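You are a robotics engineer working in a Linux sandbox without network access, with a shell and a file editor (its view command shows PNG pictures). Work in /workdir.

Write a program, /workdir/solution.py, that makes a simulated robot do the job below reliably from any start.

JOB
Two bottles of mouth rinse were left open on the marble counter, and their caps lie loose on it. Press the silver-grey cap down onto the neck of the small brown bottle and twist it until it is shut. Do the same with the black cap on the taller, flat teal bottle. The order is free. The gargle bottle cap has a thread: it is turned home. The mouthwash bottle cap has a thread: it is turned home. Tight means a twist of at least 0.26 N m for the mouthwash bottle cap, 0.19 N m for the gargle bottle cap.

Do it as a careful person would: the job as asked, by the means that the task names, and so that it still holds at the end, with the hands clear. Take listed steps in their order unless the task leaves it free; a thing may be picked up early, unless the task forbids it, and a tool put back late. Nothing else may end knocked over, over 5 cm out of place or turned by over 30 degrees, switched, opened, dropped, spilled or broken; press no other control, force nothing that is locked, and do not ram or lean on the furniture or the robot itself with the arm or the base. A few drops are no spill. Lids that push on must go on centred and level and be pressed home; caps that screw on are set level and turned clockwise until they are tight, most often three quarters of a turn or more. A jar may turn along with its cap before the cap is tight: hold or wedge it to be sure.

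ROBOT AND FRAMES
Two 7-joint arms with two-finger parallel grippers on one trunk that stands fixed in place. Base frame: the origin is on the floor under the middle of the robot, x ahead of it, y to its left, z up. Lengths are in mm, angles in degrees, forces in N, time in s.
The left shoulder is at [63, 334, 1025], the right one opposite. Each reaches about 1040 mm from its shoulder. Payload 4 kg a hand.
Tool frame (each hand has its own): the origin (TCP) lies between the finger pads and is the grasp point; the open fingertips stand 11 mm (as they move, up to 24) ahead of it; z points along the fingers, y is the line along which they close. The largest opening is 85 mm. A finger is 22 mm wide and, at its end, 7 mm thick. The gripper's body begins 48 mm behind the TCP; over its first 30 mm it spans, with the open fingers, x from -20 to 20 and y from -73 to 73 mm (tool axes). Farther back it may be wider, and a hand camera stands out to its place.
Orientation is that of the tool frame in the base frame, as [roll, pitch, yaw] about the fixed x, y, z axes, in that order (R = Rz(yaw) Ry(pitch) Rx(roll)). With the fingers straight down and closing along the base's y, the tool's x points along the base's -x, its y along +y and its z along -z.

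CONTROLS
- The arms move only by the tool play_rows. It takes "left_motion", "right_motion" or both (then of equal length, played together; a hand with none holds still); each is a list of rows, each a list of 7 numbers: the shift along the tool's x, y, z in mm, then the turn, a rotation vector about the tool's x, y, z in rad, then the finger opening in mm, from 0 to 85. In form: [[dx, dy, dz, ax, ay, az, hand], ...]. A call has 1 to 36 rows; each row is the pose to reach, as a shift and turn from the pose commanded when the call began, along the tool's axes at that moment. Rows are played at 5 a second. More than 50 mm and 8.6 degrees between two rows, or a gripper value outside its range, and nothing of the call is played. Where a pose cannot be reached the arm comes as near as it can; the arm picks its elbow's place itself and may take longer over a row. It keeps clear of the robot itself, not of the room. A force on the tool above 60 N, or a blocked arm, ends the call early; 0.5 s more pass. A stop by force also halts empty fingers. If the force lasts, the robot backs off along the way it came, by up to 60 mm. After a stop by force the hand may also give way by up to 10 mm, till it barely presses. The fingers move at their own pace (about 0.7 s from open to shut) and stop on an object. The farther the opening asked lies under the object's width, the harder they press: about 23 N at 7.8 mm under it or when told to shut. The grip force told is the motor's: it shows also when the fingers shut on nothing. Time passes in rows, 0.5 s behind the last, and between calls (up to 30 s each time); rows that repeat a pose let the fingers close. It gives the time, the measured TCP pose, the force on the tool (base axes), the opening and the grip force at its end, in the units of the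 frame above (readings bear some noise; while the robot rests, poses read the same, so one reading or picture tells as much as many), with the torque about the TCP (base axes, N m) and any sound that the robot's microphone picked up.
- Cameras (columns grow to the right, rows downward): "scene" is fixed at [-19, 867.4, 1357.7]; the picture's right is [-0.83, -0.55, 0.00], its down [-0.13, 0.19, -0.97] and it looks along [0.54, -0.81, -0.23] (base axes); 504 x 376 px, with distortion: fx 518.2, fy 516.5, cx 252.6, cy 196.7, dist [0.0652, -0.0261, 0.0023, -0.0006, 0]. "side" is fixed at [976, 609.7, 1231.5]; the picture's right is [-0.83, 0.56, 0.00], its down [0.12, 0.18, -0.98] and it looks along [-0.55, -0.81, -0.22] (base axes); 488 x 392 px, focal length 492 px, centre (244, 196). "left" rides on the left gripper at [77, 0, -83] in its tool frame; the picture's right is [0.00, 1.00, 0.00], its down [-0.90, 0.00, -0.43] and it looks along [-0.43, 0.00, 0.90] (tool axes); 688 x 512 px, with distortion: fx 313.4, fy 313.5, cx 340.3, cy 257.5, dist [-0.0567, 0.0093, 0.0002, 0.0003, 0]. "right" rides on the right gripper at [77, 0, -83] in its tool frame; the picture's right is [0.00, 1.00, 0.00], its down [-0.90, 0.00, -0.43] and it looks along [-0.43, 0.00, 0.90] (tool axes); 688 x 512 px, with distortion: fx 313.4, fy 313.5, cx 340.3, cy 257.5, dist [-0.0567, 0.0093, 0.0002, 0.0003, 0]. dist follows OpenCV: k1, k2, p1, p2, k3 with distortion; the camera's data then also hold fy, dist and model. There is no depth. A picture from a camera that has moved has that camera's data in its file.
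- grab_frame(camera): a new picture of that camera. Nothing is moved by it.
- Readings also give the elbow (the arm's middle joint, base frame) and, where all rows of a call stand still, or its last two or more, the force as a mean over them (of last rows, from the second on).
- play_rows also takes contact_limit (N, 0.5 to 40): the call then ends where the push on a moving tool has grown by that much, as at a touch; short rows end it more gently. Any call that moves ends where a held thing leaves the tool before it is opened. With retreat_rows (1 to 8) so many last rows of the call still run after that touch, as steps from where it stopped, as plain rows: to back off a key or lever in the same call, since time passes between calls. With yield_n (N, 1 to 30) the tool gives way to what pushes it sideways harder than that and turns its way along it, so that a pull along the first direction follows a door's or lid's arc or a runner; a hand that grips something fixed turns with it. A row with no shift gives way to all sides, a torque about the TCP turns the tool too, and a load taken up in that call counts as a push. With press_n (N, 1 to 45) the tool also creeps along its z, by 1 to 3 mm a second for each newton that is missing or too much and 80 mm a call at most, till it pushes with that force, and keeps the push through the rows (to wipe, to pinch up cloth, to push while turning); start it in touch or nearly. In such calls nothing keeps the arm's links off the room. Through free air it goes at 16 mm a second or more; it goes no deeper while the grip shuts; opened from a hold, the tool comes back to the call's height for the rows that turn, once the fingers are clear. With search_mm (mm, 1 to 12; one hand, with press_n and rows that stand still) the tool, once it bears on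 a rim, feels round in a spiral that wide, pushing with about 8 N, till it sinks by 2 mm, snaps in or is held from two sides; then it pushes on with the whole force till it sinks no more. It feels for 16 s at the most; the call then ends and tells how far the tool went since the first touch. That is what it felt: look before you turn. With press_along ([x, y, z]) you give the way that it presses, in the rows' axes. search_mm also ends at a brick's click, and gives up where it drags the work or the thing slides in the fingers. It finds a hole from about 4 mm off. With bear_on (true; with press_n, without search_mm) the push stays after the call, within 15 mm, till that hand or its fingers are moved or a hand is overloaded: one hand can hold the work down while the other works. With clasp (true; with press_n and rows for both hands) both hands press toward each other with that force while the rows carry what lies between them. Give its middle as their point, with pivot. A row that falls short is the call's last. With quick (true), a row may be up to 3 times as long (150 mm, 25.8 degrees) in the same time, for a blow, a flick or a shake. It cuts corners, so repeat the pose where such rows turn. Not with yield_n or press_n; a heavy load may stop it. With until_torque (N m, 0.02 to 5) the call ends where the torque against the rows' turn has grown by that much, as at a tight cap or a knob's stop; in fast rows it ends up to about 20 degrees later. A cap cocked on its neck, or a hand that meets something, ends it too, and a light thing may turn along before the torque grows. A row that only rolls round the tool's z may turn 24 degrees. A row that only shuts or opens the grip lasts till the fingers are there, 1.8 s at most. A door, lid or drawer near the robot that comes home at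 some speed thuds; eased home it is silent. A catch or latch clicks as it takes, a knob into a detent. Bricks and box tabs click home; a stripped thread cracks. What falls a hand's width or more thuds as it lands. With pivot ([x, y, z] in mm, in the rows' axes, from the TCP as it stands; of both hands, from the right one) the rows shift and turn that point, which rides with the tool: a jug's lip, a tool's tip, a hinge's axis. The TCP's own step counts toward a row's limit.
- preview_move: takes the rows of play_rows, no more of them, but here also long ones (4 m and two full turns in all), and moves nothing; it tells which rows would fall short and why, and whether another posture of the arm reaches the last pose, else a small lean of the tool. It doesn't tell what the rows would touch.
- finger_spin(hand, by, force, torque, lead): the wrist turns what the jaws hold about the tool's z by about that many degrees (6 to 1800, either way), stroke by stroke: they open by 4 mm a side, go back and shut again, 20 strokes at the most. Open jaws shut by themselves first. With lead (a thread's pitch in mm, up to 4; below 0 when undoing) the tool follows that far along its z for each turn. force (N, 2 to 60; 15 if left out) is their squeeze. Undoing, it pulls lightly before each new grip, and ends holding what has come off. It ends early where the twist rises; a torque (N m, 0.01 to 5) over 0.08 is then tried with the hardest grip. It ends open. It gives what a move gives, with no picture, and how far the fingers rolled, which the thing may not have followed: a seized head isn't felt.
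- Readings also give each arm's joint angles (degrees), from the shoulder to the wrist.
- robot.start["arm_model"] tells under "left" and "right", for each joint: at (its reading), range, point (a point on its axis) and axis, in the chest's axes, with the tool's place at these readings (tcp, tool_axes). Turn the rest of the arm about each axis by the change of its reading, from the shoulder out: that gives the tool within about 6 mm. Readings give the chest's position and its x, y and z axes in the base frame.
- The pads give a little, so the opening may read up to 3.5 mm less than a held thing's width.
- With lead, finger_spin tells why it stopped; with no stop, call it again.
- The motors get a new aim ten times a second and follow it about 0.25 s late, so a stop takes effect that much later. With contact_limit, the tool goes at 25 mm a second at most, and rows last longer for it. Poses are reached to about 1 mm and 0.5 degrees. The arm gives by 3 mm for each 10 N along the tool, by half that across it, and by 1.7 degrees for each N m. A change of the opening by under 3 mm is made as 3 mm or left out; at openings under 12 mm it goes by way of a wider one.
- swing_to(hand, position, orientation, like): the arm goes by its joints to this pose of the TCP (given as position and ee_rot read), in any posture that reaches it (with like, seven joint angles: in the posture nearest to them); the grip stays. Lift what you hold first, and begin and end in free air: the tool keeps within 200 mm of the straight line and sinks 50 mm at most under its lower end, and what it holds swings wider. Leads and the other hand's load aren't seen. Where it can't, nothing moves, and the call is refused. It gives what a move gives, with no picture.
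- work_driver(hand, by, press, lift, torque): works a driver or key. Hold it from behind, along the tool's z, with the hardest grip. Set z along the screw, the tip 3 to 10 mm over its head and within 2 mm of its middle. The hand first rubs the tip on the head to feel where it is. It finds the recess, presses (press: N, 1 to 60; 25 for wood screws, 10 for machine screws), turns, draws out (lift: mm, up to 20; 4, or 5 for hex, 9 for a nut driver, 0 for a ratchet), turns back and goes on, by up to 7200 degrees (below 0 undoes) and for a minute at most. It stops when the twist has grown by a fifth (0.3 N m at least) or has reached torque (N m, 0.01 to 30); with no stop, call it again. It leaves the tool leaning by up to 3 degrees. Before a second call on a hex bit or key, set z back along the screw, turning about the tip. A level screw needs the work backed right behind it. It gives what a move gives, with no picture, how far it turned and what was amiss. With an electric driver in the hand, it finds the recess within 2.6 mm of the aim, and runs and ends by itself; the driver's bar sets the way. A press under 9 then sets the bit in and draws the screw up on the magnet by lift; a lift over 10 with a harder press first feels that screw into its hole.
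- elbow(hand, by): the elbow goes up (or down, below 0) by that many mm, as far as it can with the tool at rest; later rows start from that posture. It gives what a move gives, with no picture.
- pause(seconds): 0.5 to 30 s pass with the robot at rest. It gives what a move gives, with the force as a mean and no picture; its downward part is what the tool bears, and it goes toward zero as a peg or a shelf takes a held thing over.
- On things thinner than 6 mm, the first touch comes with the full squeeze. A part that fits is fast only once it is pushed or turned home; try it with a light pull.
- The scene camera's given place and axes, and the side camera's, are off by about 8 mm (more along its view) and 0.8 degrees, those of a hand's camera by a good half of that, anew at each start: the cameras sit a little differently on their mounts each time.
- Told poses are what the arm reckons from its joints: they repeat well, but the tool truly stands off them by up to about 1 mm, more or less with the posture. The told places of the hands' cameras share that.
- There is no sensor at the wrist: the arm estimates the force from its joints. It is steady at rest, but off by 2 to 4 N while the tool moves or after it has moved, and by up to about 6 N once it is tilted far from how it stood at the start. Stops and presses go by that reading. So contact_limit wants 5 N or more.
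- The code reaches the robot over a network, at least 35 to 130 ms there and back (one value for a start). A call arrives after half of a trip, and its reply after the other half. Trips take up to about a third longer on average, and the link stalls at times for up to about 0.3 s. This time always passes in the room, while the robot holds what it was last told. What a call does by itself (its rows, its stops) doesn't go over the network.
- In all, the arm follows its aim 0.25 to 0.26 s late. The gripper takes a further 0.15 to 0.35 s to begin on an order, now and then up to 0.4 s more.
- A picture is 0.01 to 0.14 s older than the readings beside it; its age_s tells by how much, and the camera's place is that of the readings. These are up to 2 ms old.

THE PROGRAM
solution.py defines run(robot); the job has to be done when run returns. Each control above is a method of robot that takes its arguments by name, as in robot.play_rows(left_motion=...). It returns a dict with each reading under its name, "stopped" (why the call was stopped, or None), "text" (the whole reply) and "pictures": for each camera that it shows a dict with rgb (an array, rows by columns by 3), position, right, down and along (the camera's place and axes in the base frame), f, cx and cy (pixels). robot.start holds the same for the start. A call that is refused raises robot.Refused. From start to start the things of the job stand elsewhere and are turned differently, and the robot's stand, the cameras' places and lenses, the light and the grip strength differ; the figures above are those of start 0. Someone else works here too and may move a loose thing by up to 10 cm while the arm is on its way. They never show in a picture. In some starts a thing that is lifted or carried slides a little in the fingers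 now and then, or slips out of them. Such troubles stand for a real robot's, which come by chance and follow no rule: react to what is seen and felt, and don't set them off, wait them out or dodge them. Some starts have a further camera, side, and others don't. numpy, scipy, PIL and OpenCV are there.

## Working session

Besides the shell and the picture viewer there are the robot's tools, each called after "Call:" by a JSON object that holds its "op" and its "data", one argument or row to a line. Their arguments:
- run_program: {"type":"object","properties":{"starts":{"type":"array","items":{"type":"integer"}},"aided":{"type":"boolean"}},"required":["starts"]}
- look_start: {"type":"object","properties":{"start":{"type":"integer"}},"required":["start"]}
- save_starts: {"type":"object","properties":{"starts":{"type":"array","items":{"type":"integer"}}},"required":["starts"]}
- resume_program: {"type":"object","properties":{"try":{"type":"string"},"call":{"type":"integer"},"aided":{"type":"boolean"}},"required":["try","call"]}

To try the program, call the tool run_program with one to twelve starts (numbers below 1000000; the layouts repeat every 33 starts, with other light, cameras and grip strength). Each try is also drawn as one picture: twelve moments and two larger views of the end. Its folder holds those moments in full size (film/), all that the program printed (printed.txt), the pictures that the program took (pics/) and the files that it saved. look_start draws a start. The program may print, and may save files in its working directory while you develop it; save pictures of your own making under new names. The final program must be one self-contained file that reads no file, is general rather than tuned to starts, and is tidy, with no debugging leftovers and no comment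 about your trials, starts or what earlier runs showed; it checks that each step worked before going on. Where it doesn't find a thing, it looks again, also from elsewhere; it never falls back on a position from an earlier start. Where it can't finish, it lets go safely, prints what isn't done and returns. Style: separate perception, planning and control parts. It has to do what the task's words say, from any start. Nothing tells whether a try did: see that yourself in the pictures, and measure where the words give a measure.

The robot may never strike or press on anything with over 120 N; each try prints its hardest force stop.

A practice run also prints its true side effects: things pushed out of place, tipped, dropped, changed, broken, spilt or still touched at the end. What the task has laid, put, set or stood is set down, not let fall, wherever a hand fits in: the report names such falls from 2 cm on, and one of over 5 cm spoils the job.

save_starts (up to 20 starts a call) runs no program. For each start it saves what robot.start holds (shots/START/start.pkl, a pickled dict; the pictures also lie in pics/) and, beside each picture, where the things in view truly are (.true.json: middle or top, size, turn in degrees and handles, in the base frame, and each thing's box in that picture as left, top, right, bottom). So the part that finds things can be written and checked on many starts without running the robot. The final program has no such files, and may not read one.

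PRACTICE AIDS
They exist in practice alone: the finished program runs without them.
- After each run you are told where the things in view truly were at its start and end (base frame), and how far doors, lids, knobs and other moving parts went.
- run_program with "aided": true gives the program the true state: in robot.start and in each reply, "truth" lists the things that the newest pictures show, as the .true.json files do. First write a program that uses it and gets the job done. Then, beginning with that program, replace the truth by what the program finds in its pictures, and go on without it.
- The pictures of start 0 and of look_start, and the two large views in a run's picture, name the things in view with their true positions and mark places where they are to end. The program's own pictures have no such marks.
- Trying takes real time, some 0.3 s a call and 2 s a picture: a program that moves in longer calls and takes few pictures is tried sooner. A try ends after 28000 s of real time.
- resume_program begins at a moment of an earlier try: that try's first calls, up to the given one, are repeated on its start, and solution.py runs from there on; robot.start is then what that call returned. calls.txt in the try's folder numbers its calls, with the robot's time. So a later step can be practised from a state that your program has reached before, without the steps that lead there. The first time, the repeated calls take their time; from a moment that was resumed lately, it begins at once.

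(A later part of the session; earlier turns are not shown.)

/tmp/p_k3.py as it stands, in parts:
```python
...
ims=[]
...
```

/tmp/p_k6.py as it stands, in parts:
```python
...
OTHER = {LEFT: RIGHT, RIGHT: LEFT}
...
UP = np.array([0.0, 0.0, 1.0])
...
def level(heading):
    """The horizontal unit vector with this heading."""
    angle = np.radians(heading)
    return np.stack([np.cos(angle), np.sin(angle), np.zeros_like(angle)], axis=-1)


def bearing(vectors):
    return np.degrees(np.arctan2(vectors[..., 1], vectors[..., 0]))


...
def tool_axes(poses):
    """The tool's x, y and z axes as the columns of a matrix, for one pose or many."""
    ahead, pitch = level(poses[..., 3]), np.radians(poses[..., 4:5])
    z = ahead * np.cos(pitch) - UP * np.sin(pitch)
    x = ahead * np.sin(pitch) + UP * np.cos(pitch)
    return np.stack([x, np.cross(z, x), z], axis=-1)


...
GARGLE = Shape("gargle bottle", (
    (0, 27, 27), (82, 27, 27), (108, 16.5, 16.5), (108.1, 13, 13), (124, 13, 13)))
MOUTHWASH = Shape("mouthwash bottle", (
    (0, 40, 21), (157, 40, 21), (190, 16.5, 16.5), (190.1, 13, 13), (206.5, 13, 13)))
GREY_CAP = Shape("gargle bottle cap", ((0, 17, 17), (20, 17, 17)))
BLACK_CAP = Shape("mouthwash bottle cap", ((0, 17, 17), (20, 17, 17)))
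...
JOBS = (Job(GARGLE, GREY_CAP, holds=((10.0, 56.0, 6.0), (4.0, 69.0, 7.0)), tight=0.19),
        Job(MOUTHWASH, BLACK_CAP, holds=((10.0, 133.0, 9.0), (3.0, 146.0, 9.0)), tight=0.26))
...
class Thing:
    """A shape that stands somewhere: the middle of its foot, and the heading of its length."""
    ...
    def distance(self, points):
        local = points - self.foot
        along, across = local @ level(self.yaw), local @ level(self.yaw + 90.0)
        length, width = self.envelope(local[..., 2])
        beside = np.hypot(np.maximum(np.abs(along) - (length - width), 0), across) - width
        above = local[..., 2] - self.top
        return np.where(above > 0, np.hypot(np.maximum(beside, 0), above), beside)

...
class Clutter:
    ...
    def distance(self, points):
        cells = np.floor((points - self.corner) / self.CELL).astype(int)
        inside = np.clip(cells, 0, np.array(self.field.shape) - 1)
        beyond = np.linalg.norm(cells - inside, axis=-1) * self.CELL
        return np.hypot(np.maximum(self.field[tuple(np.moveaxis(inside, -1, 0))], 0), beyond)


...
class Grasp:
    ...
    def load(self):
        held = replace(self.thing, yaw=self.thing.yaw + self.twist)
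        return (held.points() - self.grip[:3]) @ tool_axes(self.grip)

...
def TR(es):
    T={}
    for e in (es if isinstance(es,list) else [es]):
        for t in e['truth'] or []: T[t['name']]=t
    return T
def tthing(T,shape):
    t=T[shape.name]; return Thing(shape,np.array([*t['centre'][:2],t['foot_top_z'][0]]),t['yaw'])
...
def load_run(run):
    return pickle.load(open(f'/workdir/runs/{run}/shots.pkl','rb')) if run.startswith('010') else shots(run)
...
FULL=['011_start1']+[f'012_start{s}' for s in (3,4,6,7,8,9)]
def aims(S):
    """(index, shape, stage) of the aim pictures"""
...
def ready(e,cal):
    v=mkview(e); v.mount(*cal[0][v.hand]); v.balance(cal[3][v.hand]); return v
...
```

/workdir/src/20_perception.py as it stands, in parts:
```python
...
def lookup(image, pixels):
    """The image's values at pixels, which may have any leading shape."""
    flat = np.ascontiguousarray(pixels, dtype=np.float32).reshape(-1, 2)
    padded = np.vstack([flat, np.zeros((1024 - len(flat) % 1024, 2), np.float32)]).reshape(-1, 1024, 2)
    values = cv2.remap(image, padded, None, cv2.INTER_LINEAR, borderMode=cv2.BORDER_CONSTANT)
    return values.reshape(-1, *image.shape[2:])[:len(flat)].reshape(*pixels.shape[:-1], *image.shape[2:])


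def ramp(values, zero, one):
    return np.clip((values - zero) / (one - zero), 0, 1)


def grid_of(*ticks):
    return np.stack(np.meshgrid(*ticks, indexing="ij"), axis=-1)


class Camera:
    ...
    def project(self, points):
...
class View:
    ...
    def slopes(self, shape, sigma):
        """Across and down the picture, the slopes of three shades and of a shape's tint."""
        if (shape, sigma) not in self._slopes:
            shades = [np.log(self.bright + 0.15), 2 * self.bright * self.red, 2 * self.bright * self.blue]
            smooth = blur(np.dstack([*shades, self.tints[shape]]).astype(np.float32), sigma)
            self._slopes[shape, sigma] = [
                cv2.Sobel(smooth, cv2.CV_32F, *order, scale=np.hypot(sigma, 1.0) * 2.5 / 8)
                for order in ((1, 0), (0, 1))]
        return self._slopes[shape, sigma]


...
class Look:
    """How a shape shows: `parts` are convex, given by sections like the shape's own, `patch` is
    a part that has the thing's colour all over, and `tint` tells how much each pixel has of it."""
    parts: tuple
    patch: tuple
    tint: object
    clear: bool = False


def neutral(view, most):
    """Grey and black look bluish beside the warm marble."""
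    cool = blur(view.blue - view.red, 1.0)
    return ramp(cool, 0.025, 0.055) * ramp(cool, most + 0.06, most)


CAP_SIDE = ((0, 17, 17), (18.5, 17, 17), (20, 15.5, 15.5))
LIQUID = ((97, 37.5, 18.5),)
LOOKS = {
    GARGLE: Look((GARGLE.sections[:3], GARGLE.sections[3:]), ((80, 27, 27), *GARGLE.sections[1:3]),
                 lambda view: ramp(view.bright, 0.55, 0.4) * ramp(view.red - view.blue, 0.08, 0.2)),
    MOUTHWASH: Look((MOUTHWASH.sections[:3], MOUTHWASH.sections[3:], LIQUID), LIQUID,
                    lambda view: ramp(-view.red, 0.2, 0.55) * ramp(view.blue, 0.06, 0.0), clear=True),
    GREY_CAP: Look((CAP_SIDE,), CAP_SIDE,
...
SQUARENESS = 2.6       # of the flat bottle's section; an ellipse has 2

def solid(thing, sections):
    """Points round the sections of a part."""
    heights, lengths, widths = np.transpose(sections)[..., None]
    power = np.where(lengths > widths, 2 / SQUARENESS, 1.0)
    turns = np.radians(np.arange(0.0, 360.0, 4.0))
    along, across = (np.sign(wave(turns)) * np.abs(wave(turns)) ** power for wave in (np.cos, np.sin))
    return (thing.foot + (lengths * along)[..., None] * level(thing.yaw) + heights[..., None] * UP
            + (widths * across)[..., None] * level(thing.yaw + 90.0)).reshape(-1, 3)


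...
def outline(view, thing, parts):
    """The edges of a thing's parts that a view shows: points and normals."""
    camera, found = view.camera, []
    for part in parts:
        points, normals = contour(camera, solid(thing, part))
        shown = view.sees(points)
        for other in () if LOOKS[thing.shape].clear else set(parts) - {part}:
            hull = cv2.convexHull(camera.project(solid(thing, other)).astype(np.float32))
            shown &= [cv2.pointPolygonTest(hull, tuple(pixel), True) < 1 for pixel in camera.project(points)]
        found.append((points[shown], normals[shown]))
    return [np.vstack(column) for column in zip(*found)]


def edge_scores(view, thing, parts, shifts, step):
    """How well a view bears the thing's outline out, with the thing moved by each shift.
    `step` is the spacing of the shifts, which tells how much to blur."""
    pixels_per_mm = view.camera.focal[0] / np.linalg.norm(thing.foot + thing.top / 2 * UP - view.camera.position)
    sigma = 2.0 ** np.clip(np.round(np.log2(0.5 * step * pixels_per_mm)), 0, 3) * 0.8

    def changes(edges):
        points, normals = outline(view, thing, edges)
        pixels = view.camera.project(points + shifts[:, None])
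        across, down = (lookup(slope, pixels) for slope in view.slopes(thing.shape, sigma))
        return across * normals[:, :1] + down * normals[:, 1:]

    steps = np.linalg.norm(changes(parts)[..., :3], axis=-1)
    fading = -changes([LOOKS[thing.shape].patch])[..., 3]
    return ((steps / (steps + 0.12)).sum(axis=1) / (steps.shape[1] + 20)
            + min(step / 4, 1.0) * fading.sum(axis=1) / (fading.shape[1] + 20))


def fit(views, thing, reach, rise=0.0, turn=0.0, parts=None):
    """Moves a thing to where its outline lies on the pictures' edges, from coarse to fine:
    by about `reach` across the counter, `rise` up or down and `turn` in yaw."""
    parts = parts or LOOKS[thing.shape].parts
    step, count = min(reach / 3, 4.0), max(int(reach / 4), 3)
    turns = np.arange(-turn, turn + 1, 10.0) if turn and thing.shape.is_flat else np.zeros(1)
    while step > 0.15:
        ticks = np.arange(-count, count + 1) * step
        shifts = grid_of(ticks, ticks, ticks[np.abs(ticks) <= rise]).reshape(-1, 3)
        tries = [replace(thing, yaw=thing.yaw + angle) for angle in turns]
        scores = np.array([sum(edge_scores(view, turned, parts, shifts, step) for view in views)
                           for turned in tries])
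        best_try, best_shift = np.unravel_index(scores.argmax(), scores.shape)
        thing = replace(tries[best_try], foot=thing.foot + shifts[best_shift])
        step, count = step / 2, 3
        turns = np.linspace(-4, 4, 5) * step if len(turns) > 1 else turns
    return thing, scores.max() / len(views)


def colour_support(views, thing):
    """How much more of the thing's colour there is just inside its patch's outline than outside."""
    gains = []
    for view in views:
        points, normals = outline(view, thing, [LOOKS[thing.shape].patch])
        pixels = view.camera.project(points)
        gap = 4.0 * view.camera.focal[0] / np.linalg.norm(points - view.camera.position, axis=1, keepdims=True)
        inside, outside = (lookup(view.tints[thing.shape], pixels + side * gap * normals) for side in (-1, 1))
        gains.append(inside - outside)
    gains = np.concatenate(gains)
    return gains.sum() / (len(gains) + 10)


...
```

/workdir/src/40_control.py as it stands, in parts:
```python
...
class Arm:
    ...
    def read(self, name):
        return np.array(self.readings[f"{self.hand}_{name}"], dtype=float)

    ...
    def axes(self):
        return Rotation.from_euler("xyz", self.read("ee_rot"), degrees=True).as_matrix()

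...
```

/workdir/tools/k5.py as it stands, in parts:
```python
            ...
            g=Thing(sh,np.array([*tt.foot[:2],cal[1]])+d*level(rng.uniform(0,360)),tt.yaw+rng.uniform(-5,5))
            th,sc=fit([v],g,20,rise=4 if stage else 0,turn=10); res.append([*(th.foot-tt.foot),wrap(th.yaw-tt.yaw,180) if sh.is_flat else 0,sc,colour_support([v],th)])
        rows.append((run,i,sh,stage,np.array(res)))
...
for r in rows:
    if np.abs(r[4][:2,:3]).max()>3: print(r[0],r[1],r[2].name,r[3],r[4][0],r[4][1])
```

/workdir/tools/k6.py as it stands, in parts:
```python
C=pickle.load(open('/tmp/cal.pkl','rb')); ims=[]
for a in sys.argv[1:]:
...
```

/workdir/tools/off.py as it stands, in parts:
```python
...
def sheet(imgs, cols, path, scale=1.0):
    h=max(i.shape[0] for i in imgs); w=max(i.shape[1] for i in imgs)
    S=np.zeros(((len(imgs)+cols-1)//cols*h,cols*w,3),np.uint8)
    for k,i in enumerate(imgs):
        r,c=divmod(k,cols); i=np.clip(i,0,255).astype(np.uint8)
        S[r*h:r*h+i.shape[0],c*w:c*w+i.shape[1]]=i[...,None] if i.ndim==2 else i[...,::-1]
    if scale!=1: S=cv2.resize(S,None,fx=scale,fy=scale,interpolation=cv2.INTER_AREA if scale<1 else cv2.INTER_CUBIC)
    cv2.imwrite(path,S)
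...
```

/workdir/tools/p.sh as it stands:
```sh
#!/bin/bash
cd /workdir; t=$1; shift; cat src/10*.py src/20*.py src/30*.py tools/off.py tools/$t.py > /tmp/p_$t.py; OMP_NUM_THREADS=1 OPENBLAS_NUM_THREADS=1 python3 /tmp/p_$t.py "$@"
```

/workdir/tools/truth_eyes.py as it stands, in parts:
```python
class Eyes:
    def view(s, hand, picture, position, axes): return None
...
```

View /workdir/view/a.png

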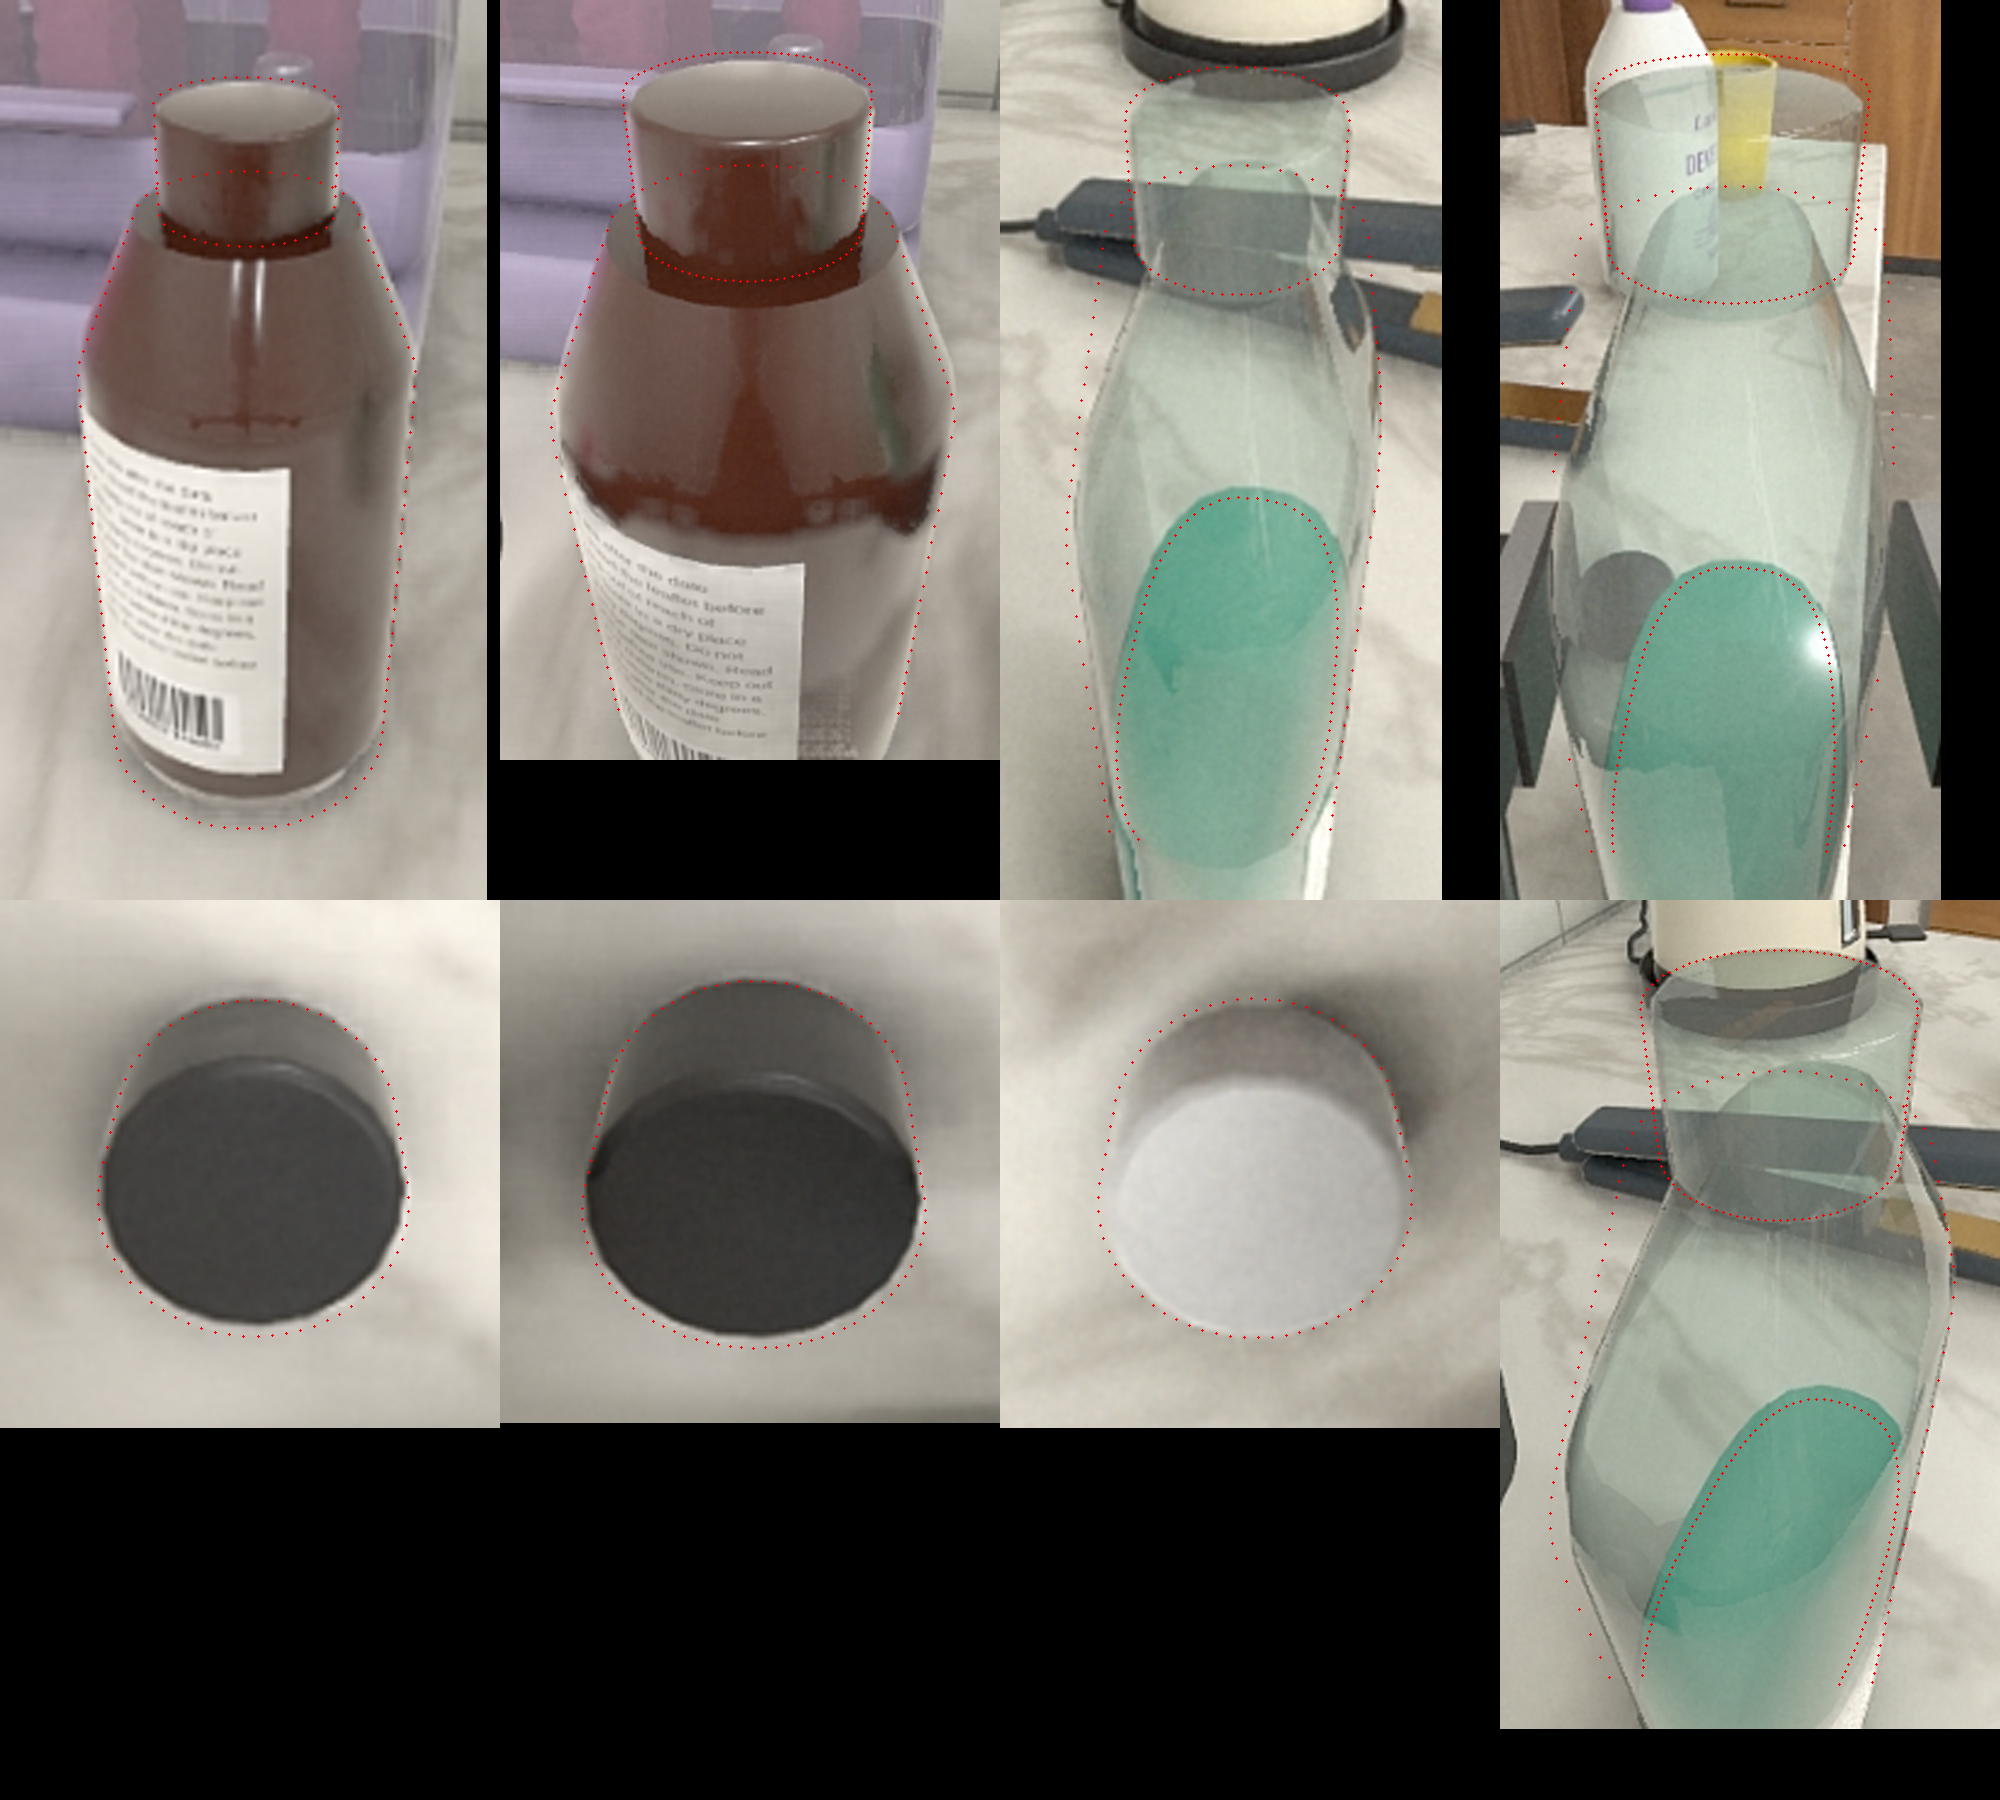

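```bash
cd /workdir && python3 - <<'EOF'
s=open('src/20_perception.py').read()
s=s.replace("shades = [np.log(self.bright + 0.15), 2 * self.bright * self.red, 2 * self.bright * self.blue]","shades = [self.bright, 2 * self.bright * self.red, 2 * self.bright * self.blue]")
s=s.replace("steps / (steps + 0.12)","steps / (steps + 0.1)")
open('src/20_perception.py','w').write(s)
EOF
cat > tools/k7.py <<'EOF'
C=pickle.load(open('/tmp/cal.pkl','rb')); sh=list(LOOKS)[int(sys.argv[1])]
D=[]
for run in FULL:
    S=load_run(run)
    for i,s,stage in aims(S):
        if s==sh and stage>0 and sh.name in TR(S[i]): v=ready(S[i],C[run]); v.slopes(sh,1.0); D.append([v,tthing(TR(S[i]),sh),np.zeros(3),0.])
if sh==GARGLE:
    names='R h0 h1 R2 h2 rn hn'.split(); p=np.array([27,1,82,16.5,108,12.7,124.])
    mk=lambda p:(((p[1],p[0],p[0]),(p[2],p[0],p[0]),(p[4],p[3],p[3])),((p[4],p[5],p[5]),(p[6],p[5],p[5])))
elif sh==MOUTHWASH:
    names='A B h1 A2 B2 h2 rn hn0 hn hl la lb sq'.split(); p=np.array([40,21,157,22,11,190,12.7,189,206,97,38.5,19.5,2.4])
    mk=lambda p:(((0,p[0],p[1]),(p[2],p[0],p[1]),(p[5],p[3],p[4])),((p[7],p[6],p[6]),(p[8],p[6],p[6])),((p[9],p[10],p[11]),))
else:
    names='R h1 R2 h2'.split(); p=np.array([17,18.5,15.5,20.])
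    mk=lambda p:(((0,p[0],p[0]),(p[1],p[0],p[0]),(p[3],p[2],p[2])),((p[1],p[0],p[0]),))
def sc(v,t,parts,shifts):
    P,n=outline(v,t,parts); px=v.camera.project(P+shifts[:,None]); a,d=(lookup(s,px) for s in v.slopes(sh,1.0))
    st=np.linalg.norm((a*n[:,:1]+d*n[:,1:])[...,:3],axis=-1); return (st/(st+.1)).mean(1)
def total(p):
    global SQUARENESS
    if sh==MOUTHWASH: SQUARENESS=p[-1]
    return np.mean([sc(v,replace(t,yaw=t.yaw+y),mk(p),o[None])[0] for v,t,o,y in D])
for it in range(4):
    total(p)
    for d in D:
        v,t=d[:2]; g=np.linspace(-2,2,17); sft=grid_of(g,g,[0.]).reshape(-1,3)@v.camera.axes.T
        ys=[-1,0,1] if sh.is_flat else [0]; r=np.array([sc(v,replace(t,yaw=t.yaw+y),mk(p),sft) for y in ys]); a,b=np.unravel_index(r.argmax(),r.shape); d[2]=sft[b]; d[3]=ys[a]
    for k in range(len(p)):
        stp=0.08 if names[k]=='sq' else (0.6 if names[k] in('h1','A2','h0') else 0.25)*(1.5 if it==0 else 0.7)
        c=[p+np.eye(len(p))[k]*stp*j for j in range(-3,4)]; r=[total(q) for q in c]; p=c[int(np.argmax(r))]
    O=np.array([d[2]@d[0].camera.axes for d in D])
    print(len(D),'%.3f'%max(r),dict(zip(names,p.round(2).tolist())),'shift cam mean',O.mean(0),'sd',O.std(0),flush=True)
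EOF
(tools/p.sh k7 1 > /tmp/m.txt &) ; for k in 0 2 3; do tools/p.sh k7 $k; done; sleep 45; cat /tmp/m.txt
```

```text
27 0.628 {'R': 26.62, 'h0': 1.0, 'h1': 83.8, 'R2': 16.88, 'h2': 108.38, 'rn': 12.32, 'hn': 124.0} shift cam mean [-0.17  0.09 -0.  ] sd [0.7  0.53 0.  ]
27 0.634 {'R': 26.45, 'h0': 1.0, 'h1': 82.96, 'R2': 16.88, 'h2': 108.38, 'rn': 12.32, 'hn': 124.0} shift cam mean [-0.22  0.18 -0.  ] sd [0.77 0.49 0.  ]
27 0.635 {'R': 26.45, 'h0': 1.0, 'h1': 82.96, 'R2': 16.88, 'h2': 108.38, 'rn': 12.5, 'hn': 124.0} shift cam mean [-0.19  0.21 -0.  ] sd [0.8  0.45 0.  ]
27 0.635 {'R': 26.45, 'h0': 1.0, 'h1': 82.96, 'R2': 16.88, 'h2': 108.38, 'rn': 12.5, 'hn': 124.0} shift cam mean [-0.19  0.23 -0.  ] sd [0.84 0.46 0.  ]
21 0.501 {'R': 17.0, 'h1': 18.5, 'R2': 15.5, 'h2': 20.0} shift cam mean [ 0.5  -0.69 -0.  ] sd [0.55 0.33 0.  ]
21 0.505 {'R': 16.82, 'h1': 18.92, 'R2': 14.98, 'h2': 19.48} shift cam mean [ 0.5  -0.69 -0.  ] sd [0.55 0.33 0.  ]
21 0.507 {'R': 16.82, 'h1': 18.92, 'R2': 14.45, 'h2': 18.95} shift cam mean [ 0.49 -0.79 -0.  ] sd [0.54 0.31 0.  ]
21 0.507 {'R': 16.82, 'h1': 18.92, 'R2': 13.92, 'h2': 18.43} shift cam mean [ 0.49 -0.79 -0.  ] sd [0.54 0.31 0.  ]
24 0.765 {'R': 16.62, 'h1': 18.5, 'R2': 15.12, 'h2': 20.0} shift cam mean [ 0.09 -0.58 -0.  ] sd [0.54 0.32 0.  ]
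24 0.767 {'R': 16.62, 'h1': 18.5, 'R2': 14.6, 'h2': 19.48} shift cam mean [ 0.06 -0.45 -0.  ] sd [0.54 0.37 0.  ]
24 0.767 {'R': 16.62, 'h1': 18.5, 'R2': 14.08, 'h2': 18.95} shift cam mean [ 0.06 -0.45 -0.  ] sd [0.54 0.37 0.  ]
24 0.767 {'R': 16.62, 'h1': 18.5, 'R2': 13.55, 'h2': 18.43} shift cam mean [ 0.06 -0.45 -0.  ] sd [0.54 0.37 0.  ]
43 0.602 {'A': 39.25, 'B': 20.62, 'h1': 157.0, 'A2': 19.3, 'B2': 9.88, 'h2': 189.25, 'rn': 13.08, 'hn0': 189.0, 'hn': 206.0, 'hl': 98.12, 'la': 38.88, 'lb': 20.25, 'sq': 2.48} shift cam mean [0.1  0.06 0.  ] sd [0.74 0.76 0.  ]
43 0.614 {'A': 38.9, 'B': 20.62, 'h1': 157.84, 'A2': 19.72, 'B2': 9.7, 'h2': 189.42, 'rn': 12.9, 'hn0': 188.65, 'hn': 206.0, 'hl': 98.65, 'la': 38.35, 'lb': 20.25, 'sq': 2.48} shift cam mean [0.17 0.24 0.  ] sd [0.73 0.7  0.  ]
43 0.616 {'A': 38.72, 'B': 20.62, 'h1': 159.1, 'A2': 19.3, 'B2': 9.7, 'h2': 189.42, 'rn': 12.9, 'hn0': 188.65, 'hn': 205.82, 'hl': 99.18, 'la': 38.18, 'lb': 20.08, 'sq': 2.48} shift cam mean [0.15 0.17 0.  ] sd [0.74 0.65 0.  ]
43 0.618 {'A': 38.55, 'B': 20.62, 'h1': 159.1, 'A2': 19.3, 'B2': 9.7, 'h2': 189.42, 'rn': 12.9, 'hn0': 188.65, 'hn': 205.82, 'hl': 99.35, 'la': 38.18, 'lb': 20.08, 'sq': 2.48} shift cam mean [0.13 0.26 0.  ] sd [0.73 0.63 0.  ]
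```

```bash
cd /workdir && python3 - <<'EOF'
s=open('src/20_perception.py').read()
a=s.index("CAP_SIDE = "); b=s.index("def solid(")
s=s[:a]+'''CAP_SIDE = ((0, 16.7, 16.7), (18.6, 16.7, 16.7), (20, 15.2, 15.2))
CAP_FACE = ((19, 16.4, 16.4),)
GARGLE_BODY = ((1, 26.5, 26.5), (83, 26.5, 26.5), (108.2, 16.9, 16.9))
GARGLE_NECK = ((108.2, 12.5, 12.5), (124, 12.5, 12.5))
MOUTHWASH_BODY = ((0, 38.8, 20.6), (159, 38.8, 20.6), (189.5, 19.3, 9.7))
MOUTHWASH_NECK = ((188.8, 12.9, 12.9), (206, 12.9, 12.9))
LIQUID = ((99, 38.2, 20.1),)
SQUARENESS = 2.5       # of the flat bottle's section; an ellipse has 2
LOOKS = {
    GARGLE: Look((GARGLE_BODY, GARGLE_NECK), GARGLE_BODY[1:],
                 lambda view: ramp(view.bright, 0.55, 0.4) * ramp(view.red - view.blue, 0.08, 0.2)),
    MOUTHWASH: Look((MOUTHWASH_BODY, MOUTHWASH_NECK, LIQUID), LIQUID,
                    lambda view: ramp(-view.red, 0.2, 0.55) * ramp(view.blue, 0.06, 0.0), overlaid=True),
    GREY_CAP: Look((CAP_SIDE, CAP_FACE), CAP_SIDE,
                   lambda view: neutral(view, 0.12) * ramp(view.bright, 0.28, 0.4) * ramp(view.bright, 1.35, 1.2),
                   overlaid=True),
    BLACK_CAP: Look((CAP_SIDE,), CAP_SIDE,
                    lambda view: ramp(view.bright, 0.65, 0.4) * ramp(np.hypot(view.red, view.blue), 0.17, 0.11))}


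'''+s[b:]
s=s.replace("    clear: bool = False","    overlaid: bool = False      # whether one part's outline shows within another's")
s=s.replace("LOOKS[thing.shape].clear","LOOKS[thing.shape].overlaid")
old=s[s.index("def fit("):s.index("def colour_support(")]
new='''def fit(views, thing, reach, rise=0.0, turn=0.0, parts=None):
    """Moves a thing to where its outline lies on the pictures' edges, from coarse to fine:
    by about `reach` across the counter, `rise` up or down and `turn` in yaw."""
    parts, height = parts or LOOKS[thing.shape].parts, thing.foot[2]
    step, count = min(reach / 3, 4.0), max(int(reach / 4), 3)
    turns = np.arange(-turn, turn + 1, 10.0) if turn and thing.shape.is_flat else np.zeros(1)
    while step > 0.15:
        ticks = np.arange(-count, count + 1) * step
        lifts = ticks[(np.abs(thing.foot[2] + ticks - height) <= rise) & (step < 3) | (ticks == 0)]
        shifts = grid_of(ticks, ticks, lifts).reshape(-1, 3)
        tries = [replace(thing, yaw=thing.yaw + angle) for angle in turns]
        scores = np.array([sum(edge_scores(view, turned, parts, shifts, step) for view in views)
                           for turned in tries])
        best_try, best_shift = np.unravel_index(scores.argmax(), scores.shape)
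        thing = replace(tries[best_try], foot=thing.foot + shifts[best_shift])
        step, count = step / 2, 4 if rise else 3
        turns = np.linspace(-4, 4, 5) * step if len(turns) > 1 else turns
    return thing, scores.max() / len(views)


'''
s=s.replace(old,new)
open('src/20_perception.py','w').write(s)
EOF
sed -i 's/rise=4 if stage else 0/rise=4 if stage>=2 else 0/; s/if np.abs(r\[4\]\[:2,:3\]).max()>3:/if np.abs(r[4][:2,:3]).max()>4:/' tools/k5.py; time tools/p.sh k5 | cut -c1-170
```

```text
gar   0 7 max|d| [3.2 1.6 3.1 0. ] mean z 0.4 e 0.51 c 0.27 0.48 wrong: e,c max [0.35 0.19]
gar   1 7 max|d| [4.5 2.6 3.1 0. ] mean z 0.4 e 0.45 c 0.6 0.62 wrong: e,c max [0.4  0.44]
gar   2 7 max|d| [6.4 3.5 4.3 0. ] mean z -1.4 e 0.5 c 0.49 0.65 wrong: e,c max [0.37 0.25]
gar   3 7 max|d| [2.1 1.5 1.4 0. ] mean z -0.4 e 0.53 c 0.54 0.67 wrong: e,c max [0.38 0.33]
gar   4 6 max|d| [1.5 1.6 1.1 0. ] mean z -0.2 e 0.57 c 0.6 0.65 wrong: e,c max [0.37 0.48]
mou   0 12 max|d| [14.6  5.1  3.1  5.9] mean z 0.7 e 0.49 c 0.43 0.54 wrong: e,c max [0.5  0.19]
mou   1 12 max|d| [3.2 1.9 3.1 2.6] mean z 0.7 e 0.47 c 0.55 0.7 wrong: e,c max [0.43 0.35]
mou   2 12 max|d| [1.1 2.5 4.2 2.8] mean z -0.6 e 0.48 c 0.5 0.7 wrong: e,c max [0.45 0.36]
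mou   3 12 max|d| [2.  2.6 5.4 1.4] mean z -0.4 e 0.39 c 0.55 0.62 wrong: e,c max [0.4  0.33]
mou   4 7 max|d| [1.6 2.1 0.8 1. ] mean z -0.3 e 0.6 c 0.55 0.68 wrong: e,c max [0.43 0.61]
gar C 0 7 max|d| [4.3 3.2 3.1 0. ] mean z 0.4 e 0.32 c 0.35 0.53 wrong: e,c max [0.36 0.31]
gar C 1 7 max|d| [2.7 0.8 3.1 0. ] mean z 0.4 e 0.42 c 0.3 0.39 wrong: e,c max [0.3  0.07]
gar C 2 7 max|d| [1.8 2.2 4.3 0. ] mean z -1.7 e 0.45 c 0.31 0.45 wrong: e,c max [0.38 0.24]
gar C 3 7 max|d| [2.9 2.6 4.  0. ] mean z -2.0 e 0.41 c 0.19 0.47 wrong: e,c max [0.33 0.02]
mou C 0 8 max|d| [1.3 2.  3.1 0. ] mean z 0.3 e 0.52 c 0.46 0.55 wrong: e,c max [0.28 0.14]
mou C 1 8 max|d| [2.  1.2 3.1 0. ] mean z 0.3 e 0.55 c 0.46 0.68 wrong: e,c max [0.39 0.6 ]
mou C 2 8 max|d| [1.1 1.3 2.6 0. ] mean z -1.6 e 0.55 c 0.43 0.71 wrong: e,c max [0.44 0.5 ]
mou C 3 8 max|d| [0.9 1.2 2.6 0. ] mean z -1.3 e 0.56 c 0.44 0.72 wrong: e,c max [0.37 0.53]
012_start3 8 gargle bottle 2 [ 6.44  1.25 -2.39  0.    0.56  0.49] [ 0.96  0.78 -3.64  0.    0.52  0.73]
012_start6 7 gargle bottle 1 [-4.16  1.79  3.14  0.    0.45  0.63] [-4.46  1.99  3.14  0.    0.45  0.63]
012_start6 80 mouthwash bottle 0 [14.5  -3.83  3.14  1.16  0.49  0.51] [14.63 -3.8   3.14  1.25  0.49  0.51]
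012_start6 83 mouthwash bottle 3 [ 1.63 -0.22 -0.61 -0.13  0.39  0.63] [ 2.03 -0.08  5.39  0.92  0.41  0.61]
012_start7 16 gargle bottle 2 [ 4.24  2.4  -0.36  0.    0.57  0.55] [ 3.99  2.27 -0.11  0.    0.57  0.54]
012_start7 23 gargle bottle cap 0 [-4.25 -2.69  1.64  0.    0.33  0.59] [-4.06 -2.6   1.64  0.    0.33  0.59]
012_start8 16 gargle bottle 2 [ 5.22  2.86 -1.45  0.    0.56  0.51] [ 5.26  2.94 -1.7   0.    0.56  0.52]
012_start8 105 mouthwash bottle 0 [10.   -5.1  -0.45 -3.81  0.54  0.48] [ 7.53 -3.94 -0.45 -5.86  0.54  0.45]
012_start8 107 mouthwash bottle 2 [ 1.08 -0.85 -4.2  -0.93  0.53  0.73] [ 0.97 -0.68 -3.95 -0.86  0.52  0.73]
012_start9 8 gargle bottle 2 [ 5.64  3.5  -2.56  0.    0.54  0.67] [ 2.32  2.63 -4.31  0.    0.5   0.78]
012_start9 17 gargle bottle cap 2 [-1.57 -2.08 -4.31  0.    0.47  0.54] [-0.51 -2.16 -3.56  0.    0.47  0.54]
real	2m45.499s
user	2m40.148s
sys	0m3.919s
```

```bash
cd /workdir && cat >> tools/off.py <<'EOF'
def centres(S):
    out=[]
    for i,e in enumerate(S):
        if e['tag'].endswith('centre_cap'):
            T=TR(e); p=np.array(e['state'][e['cam']+'_position'])
            job=min([j for j in JOBS if j.bottle.name in T],key=lambda j:tthing(T,j.bottle).distance(p)); out.append((i,job))
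    return out
EOF
cat > tools/k8.py <<'EOF'
C=pickle.load(open('/tmp/cal.pkl','rb')); ims=[]
for run in FULL[1:]:
    S=load_run(run); seen=set()
    for i,job in centres(S)[::-1]:
        if job in seen: continue
        seen.add(job); e=S[i]; v=ready(e,C[run]); T=TR(e)
        lo=np.array([190,0]); hi=np.array([500,200]); k=2
        im=cv2.resize(255*(v.rgb[lo[1]:hi[1],lo[0]:hi[0]]/255)**0.55,None,fx=k,fy=k,interpolation=cv2.INTER_CUBIC)
        if job.cap.name in T:
            for p in v.camera.project(outline(v,tthing(T,job.cap),(CAP_SIDE,))[0])[::3]: cv2.circle(im,tuple(np.round((p-lo+.5)*k-.5).astype(int)),1,(255,0,0),-1)
        ims.append(im)
sheet(ims,3,'/workdir/view/a.png')
EOF
tools/p.sh k8
```

```text
(no output)
```

View /workdir/view/a.png

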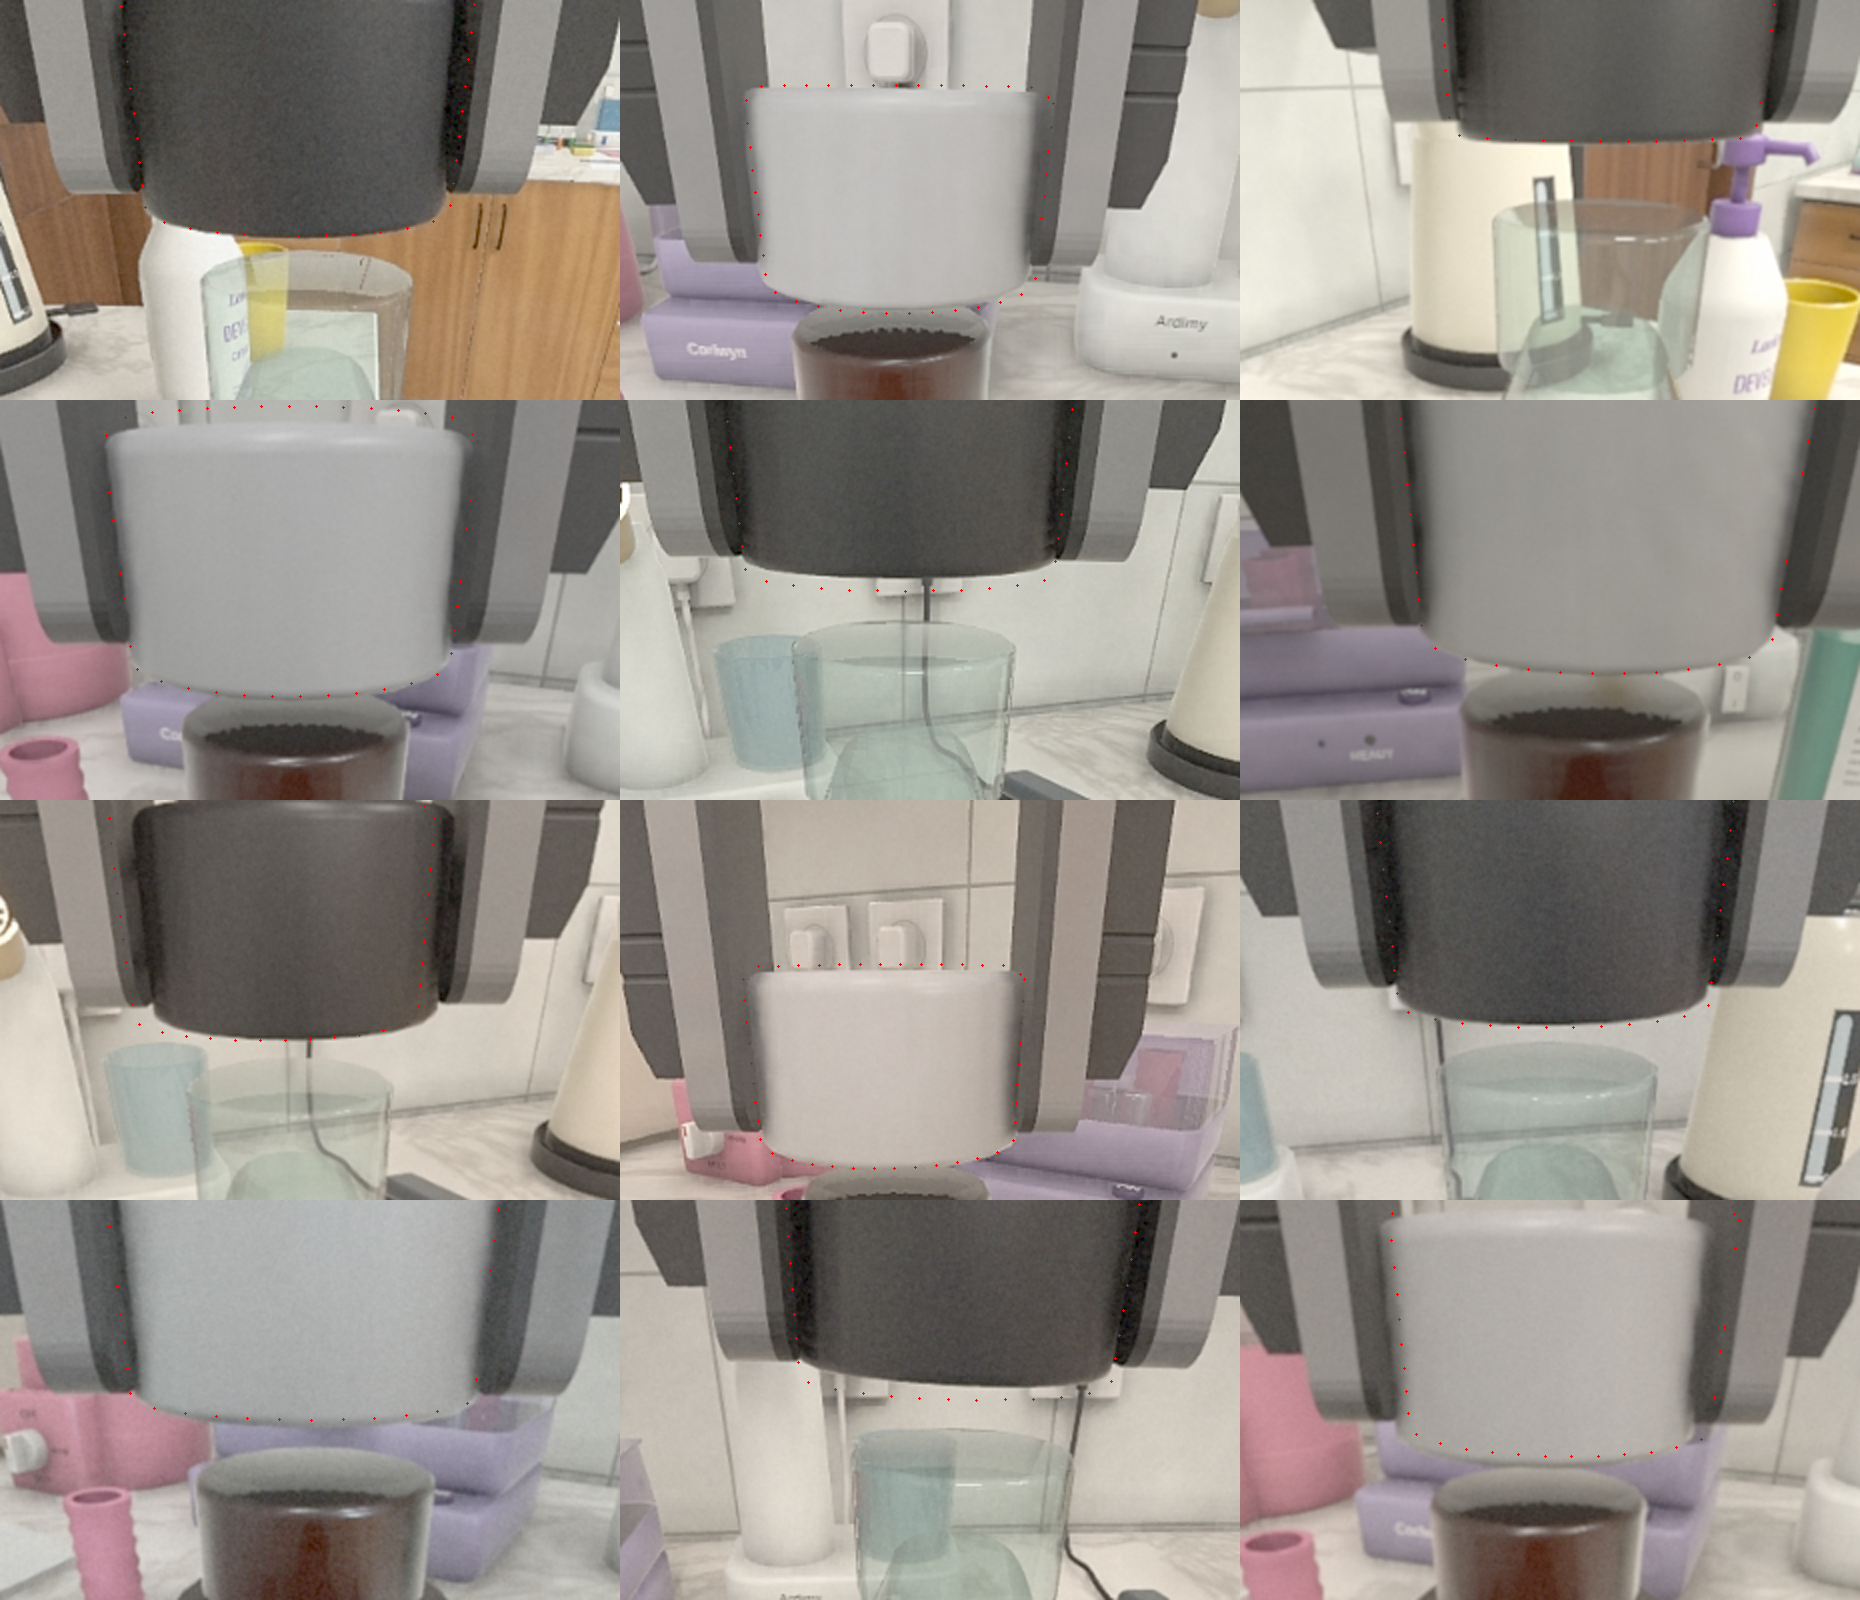

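```bash
cd /workdir && cat > tools/k9.py <<'EOF'
C=pickle.load(open('/tmp/cal.pkl','rb')); R=[]
for run in FULL:
    S=load_run(run)
    for i,job in centres(S):
        e=S[i]; v=ready(e,C[run]); T=TR(e)
        if job.cap.name not in T: continue
        tb,tc=tthing(T,job.bottle),tthing(T,job.cap); st=e['state']; cp=np.array(st[OTHER[v.hand]+'_position'])
        b,sb=fit([v],replace(tb,foot=tb.foot+(1.5,-1,1)),6,rise=4,turn=10)
        h=bearing(v.tool_axes[:,2]); F=np.array([level(h),level(h+90),UP]); out=[]
        for top in (2.5,5,18):
            c,sc=fit([v],Thing(job.cap,cp-26*UP),6,rise=4,parts=(((0,16.7,16.7),(top,16.7,16.7)),))
            out.append(F@((c.foot-b.foot)-(tc.foot-tb.foot)))
        R.append(np.r_[F@(b.foot-tb.foot),*out,F@(cp-26*UP-b.foot-(tc.foot-tb.foot))]); print(run[4:],i,job.cap.name[:3],R[-1].round(1),'%.2f %.2f'%(sb,sc))
R=np.array(R); print(R.mean(0)); print(R.std(0))
EOF
tools/p.sh k9
```

```text
start1 15 gar [ 0.2  0.3  0.5 -6.9 -6.6 -2.2 -3.9 -2.   2.  -3.4 -2.2  1.5 -0.9 -0.2 -0.2] 0.52 0.48
start1 16 gar [ 0.2  0.3  0.8  1.9  0.1 -0.1  2.2  0.2 -0.1 -2.8 -2.   1.4 -0.4 -0.  -0.6] 0.53 0.48
start1 17 gar [ 0.2  0.3  0.5 -3.2  1.4  1.4 -3.9  1.5  1.6 -2.5 -2.   1.6  0.2 -0.  -0.4] 0.51 0.48
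start1 37 mou [ 0.2  1.  -0.8 -2.1 -0.2  0.7 -3.1 -3.2  0.7 -3.1 -3.2  0.7 -0.1 -1.2  0.7] 0.59 0.49
start3 22 gar [-1.2  0.5  0.   4.7 -0.  -0.1  5.  -0.1 -0.1  5.  -0.1 -0.1  1.9 -1.3  0.6] 0.55 0.45
start3 23 gar [-0.9  0.4 -0.8  4.3  1.   0.5  4.3  1.   0.5  5.1  0.9  0.2  1.5 -0.5  1.2] 0.51 0.46
start3 53 mou [ 0.7 -0.8 -0.5  0.2  0.7  0.4 -7.2  2.3  2.2 -4.9  2.9  1.4 -1.3  1.1  0.9] 0.69 0.54
start3 54 mou [ 0.7 -0.8 -0.5  0.9  1.1  0.1  2.   1.2 -0.2 -5.7 -0.3  1.6 -0.5  1.2  0.6] 0.67 0.50
start4 30 gar [-0.7 -0.5 -0.2  2.7  1.2 -0.2  3.   1.1 -0.2  3.4  1.  -0.2  1.1  0.5  0.2] 0.49 0.45
start4 73 mou [ 0.1 -0.3 -0.8 -0.1 -0.2  0.7  0.3 -0.1  0.7 -3.7  1.2  0.9 -0.3  0.3  0.7] 0.65 0.52
start6 22 gar [ 0.1  1.   0.   3.  -1.5 -1.1  3.  -1.5 -1.1  4.8 -1.7 -1.6 -0.4 -2.3 -0.4] 0.51 0.36
start6 23 gar [ 0.3  1.1  0.   2.1 -1.6 -0.8  2.9 -1.7 -1.   3.9 -1.8 -1.3 -0.3 -2.3 -0.3] 0.53 0.38
start6 66 mou [ 0.   0.   0.5 -4.7  0.1  1.2 -5.   0.2  1.2 -4.7  2.2  1.2 -0.6 -0.  -0.8] 0.59 0.51
start7 30 gar [-1.7 -0.5  0.   3.7  0.5 -0.6  4.6  0.6 -0.9 -2.5 -1.7  1.4  0.6 -0.3  0.1] 0.56 0.54
start7 31 gar [-2.3 -0.4 -0.2  4.9  0.3 -0.4  4.7  0.4 -0.4 -1.4 -1.8  1.6  1.8 -0.2  0.4] 0.57 0.55
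start7 61 mou [ 0.4 -2.  -0.5 -7.6  1.3  2.2 -7.6  1.3  2.2 -0.4 -0.3  0.7 -1.1  1.8  0.4] 0.59 0.42
start8 30 gar [ 0.7  0.2 -0.2  2.3 -0.6 -0.9  2.3 -0.6 -0.9  2.3 -0.6 -0.9 -1.3  0.1 -0.9] 0.57 0.58
start8 91 mou [ 0.9  0.7 -0.5  1.4 -0.6  0.3  1.4 -0.6  0.3 -0.2  0.9  0.5 -0.8 -1.   0.8] 0.61 0.49
start9 22 gar [-1.2  1.8 -1.   2.4 -0.1 -0.4  6.4 -0.  -1.4  5.2  0.2 -0.1  0.9 -2.   1.1] 0.55 0.44
start9 52 mou [-0.5 -0.3  0.  -0.5 -1.   1.2 -2.4 -2.2  1.5 -2.4 -2.4  1.5  0.5 -0.9 -0.5] 0.63 0.50
[-0.19  0.09 -0.19  0.48 -0.23  0.08  0.44 -0.1   0.32 -0.39 -0.54  0.59  0.02 -0.37  0.18]
[0.85 0.82 0.47 3.57 1.7  0.98 4.17 1.39 1.12 3.68 1.63 0.99 0.99 1.08 0.63]
```

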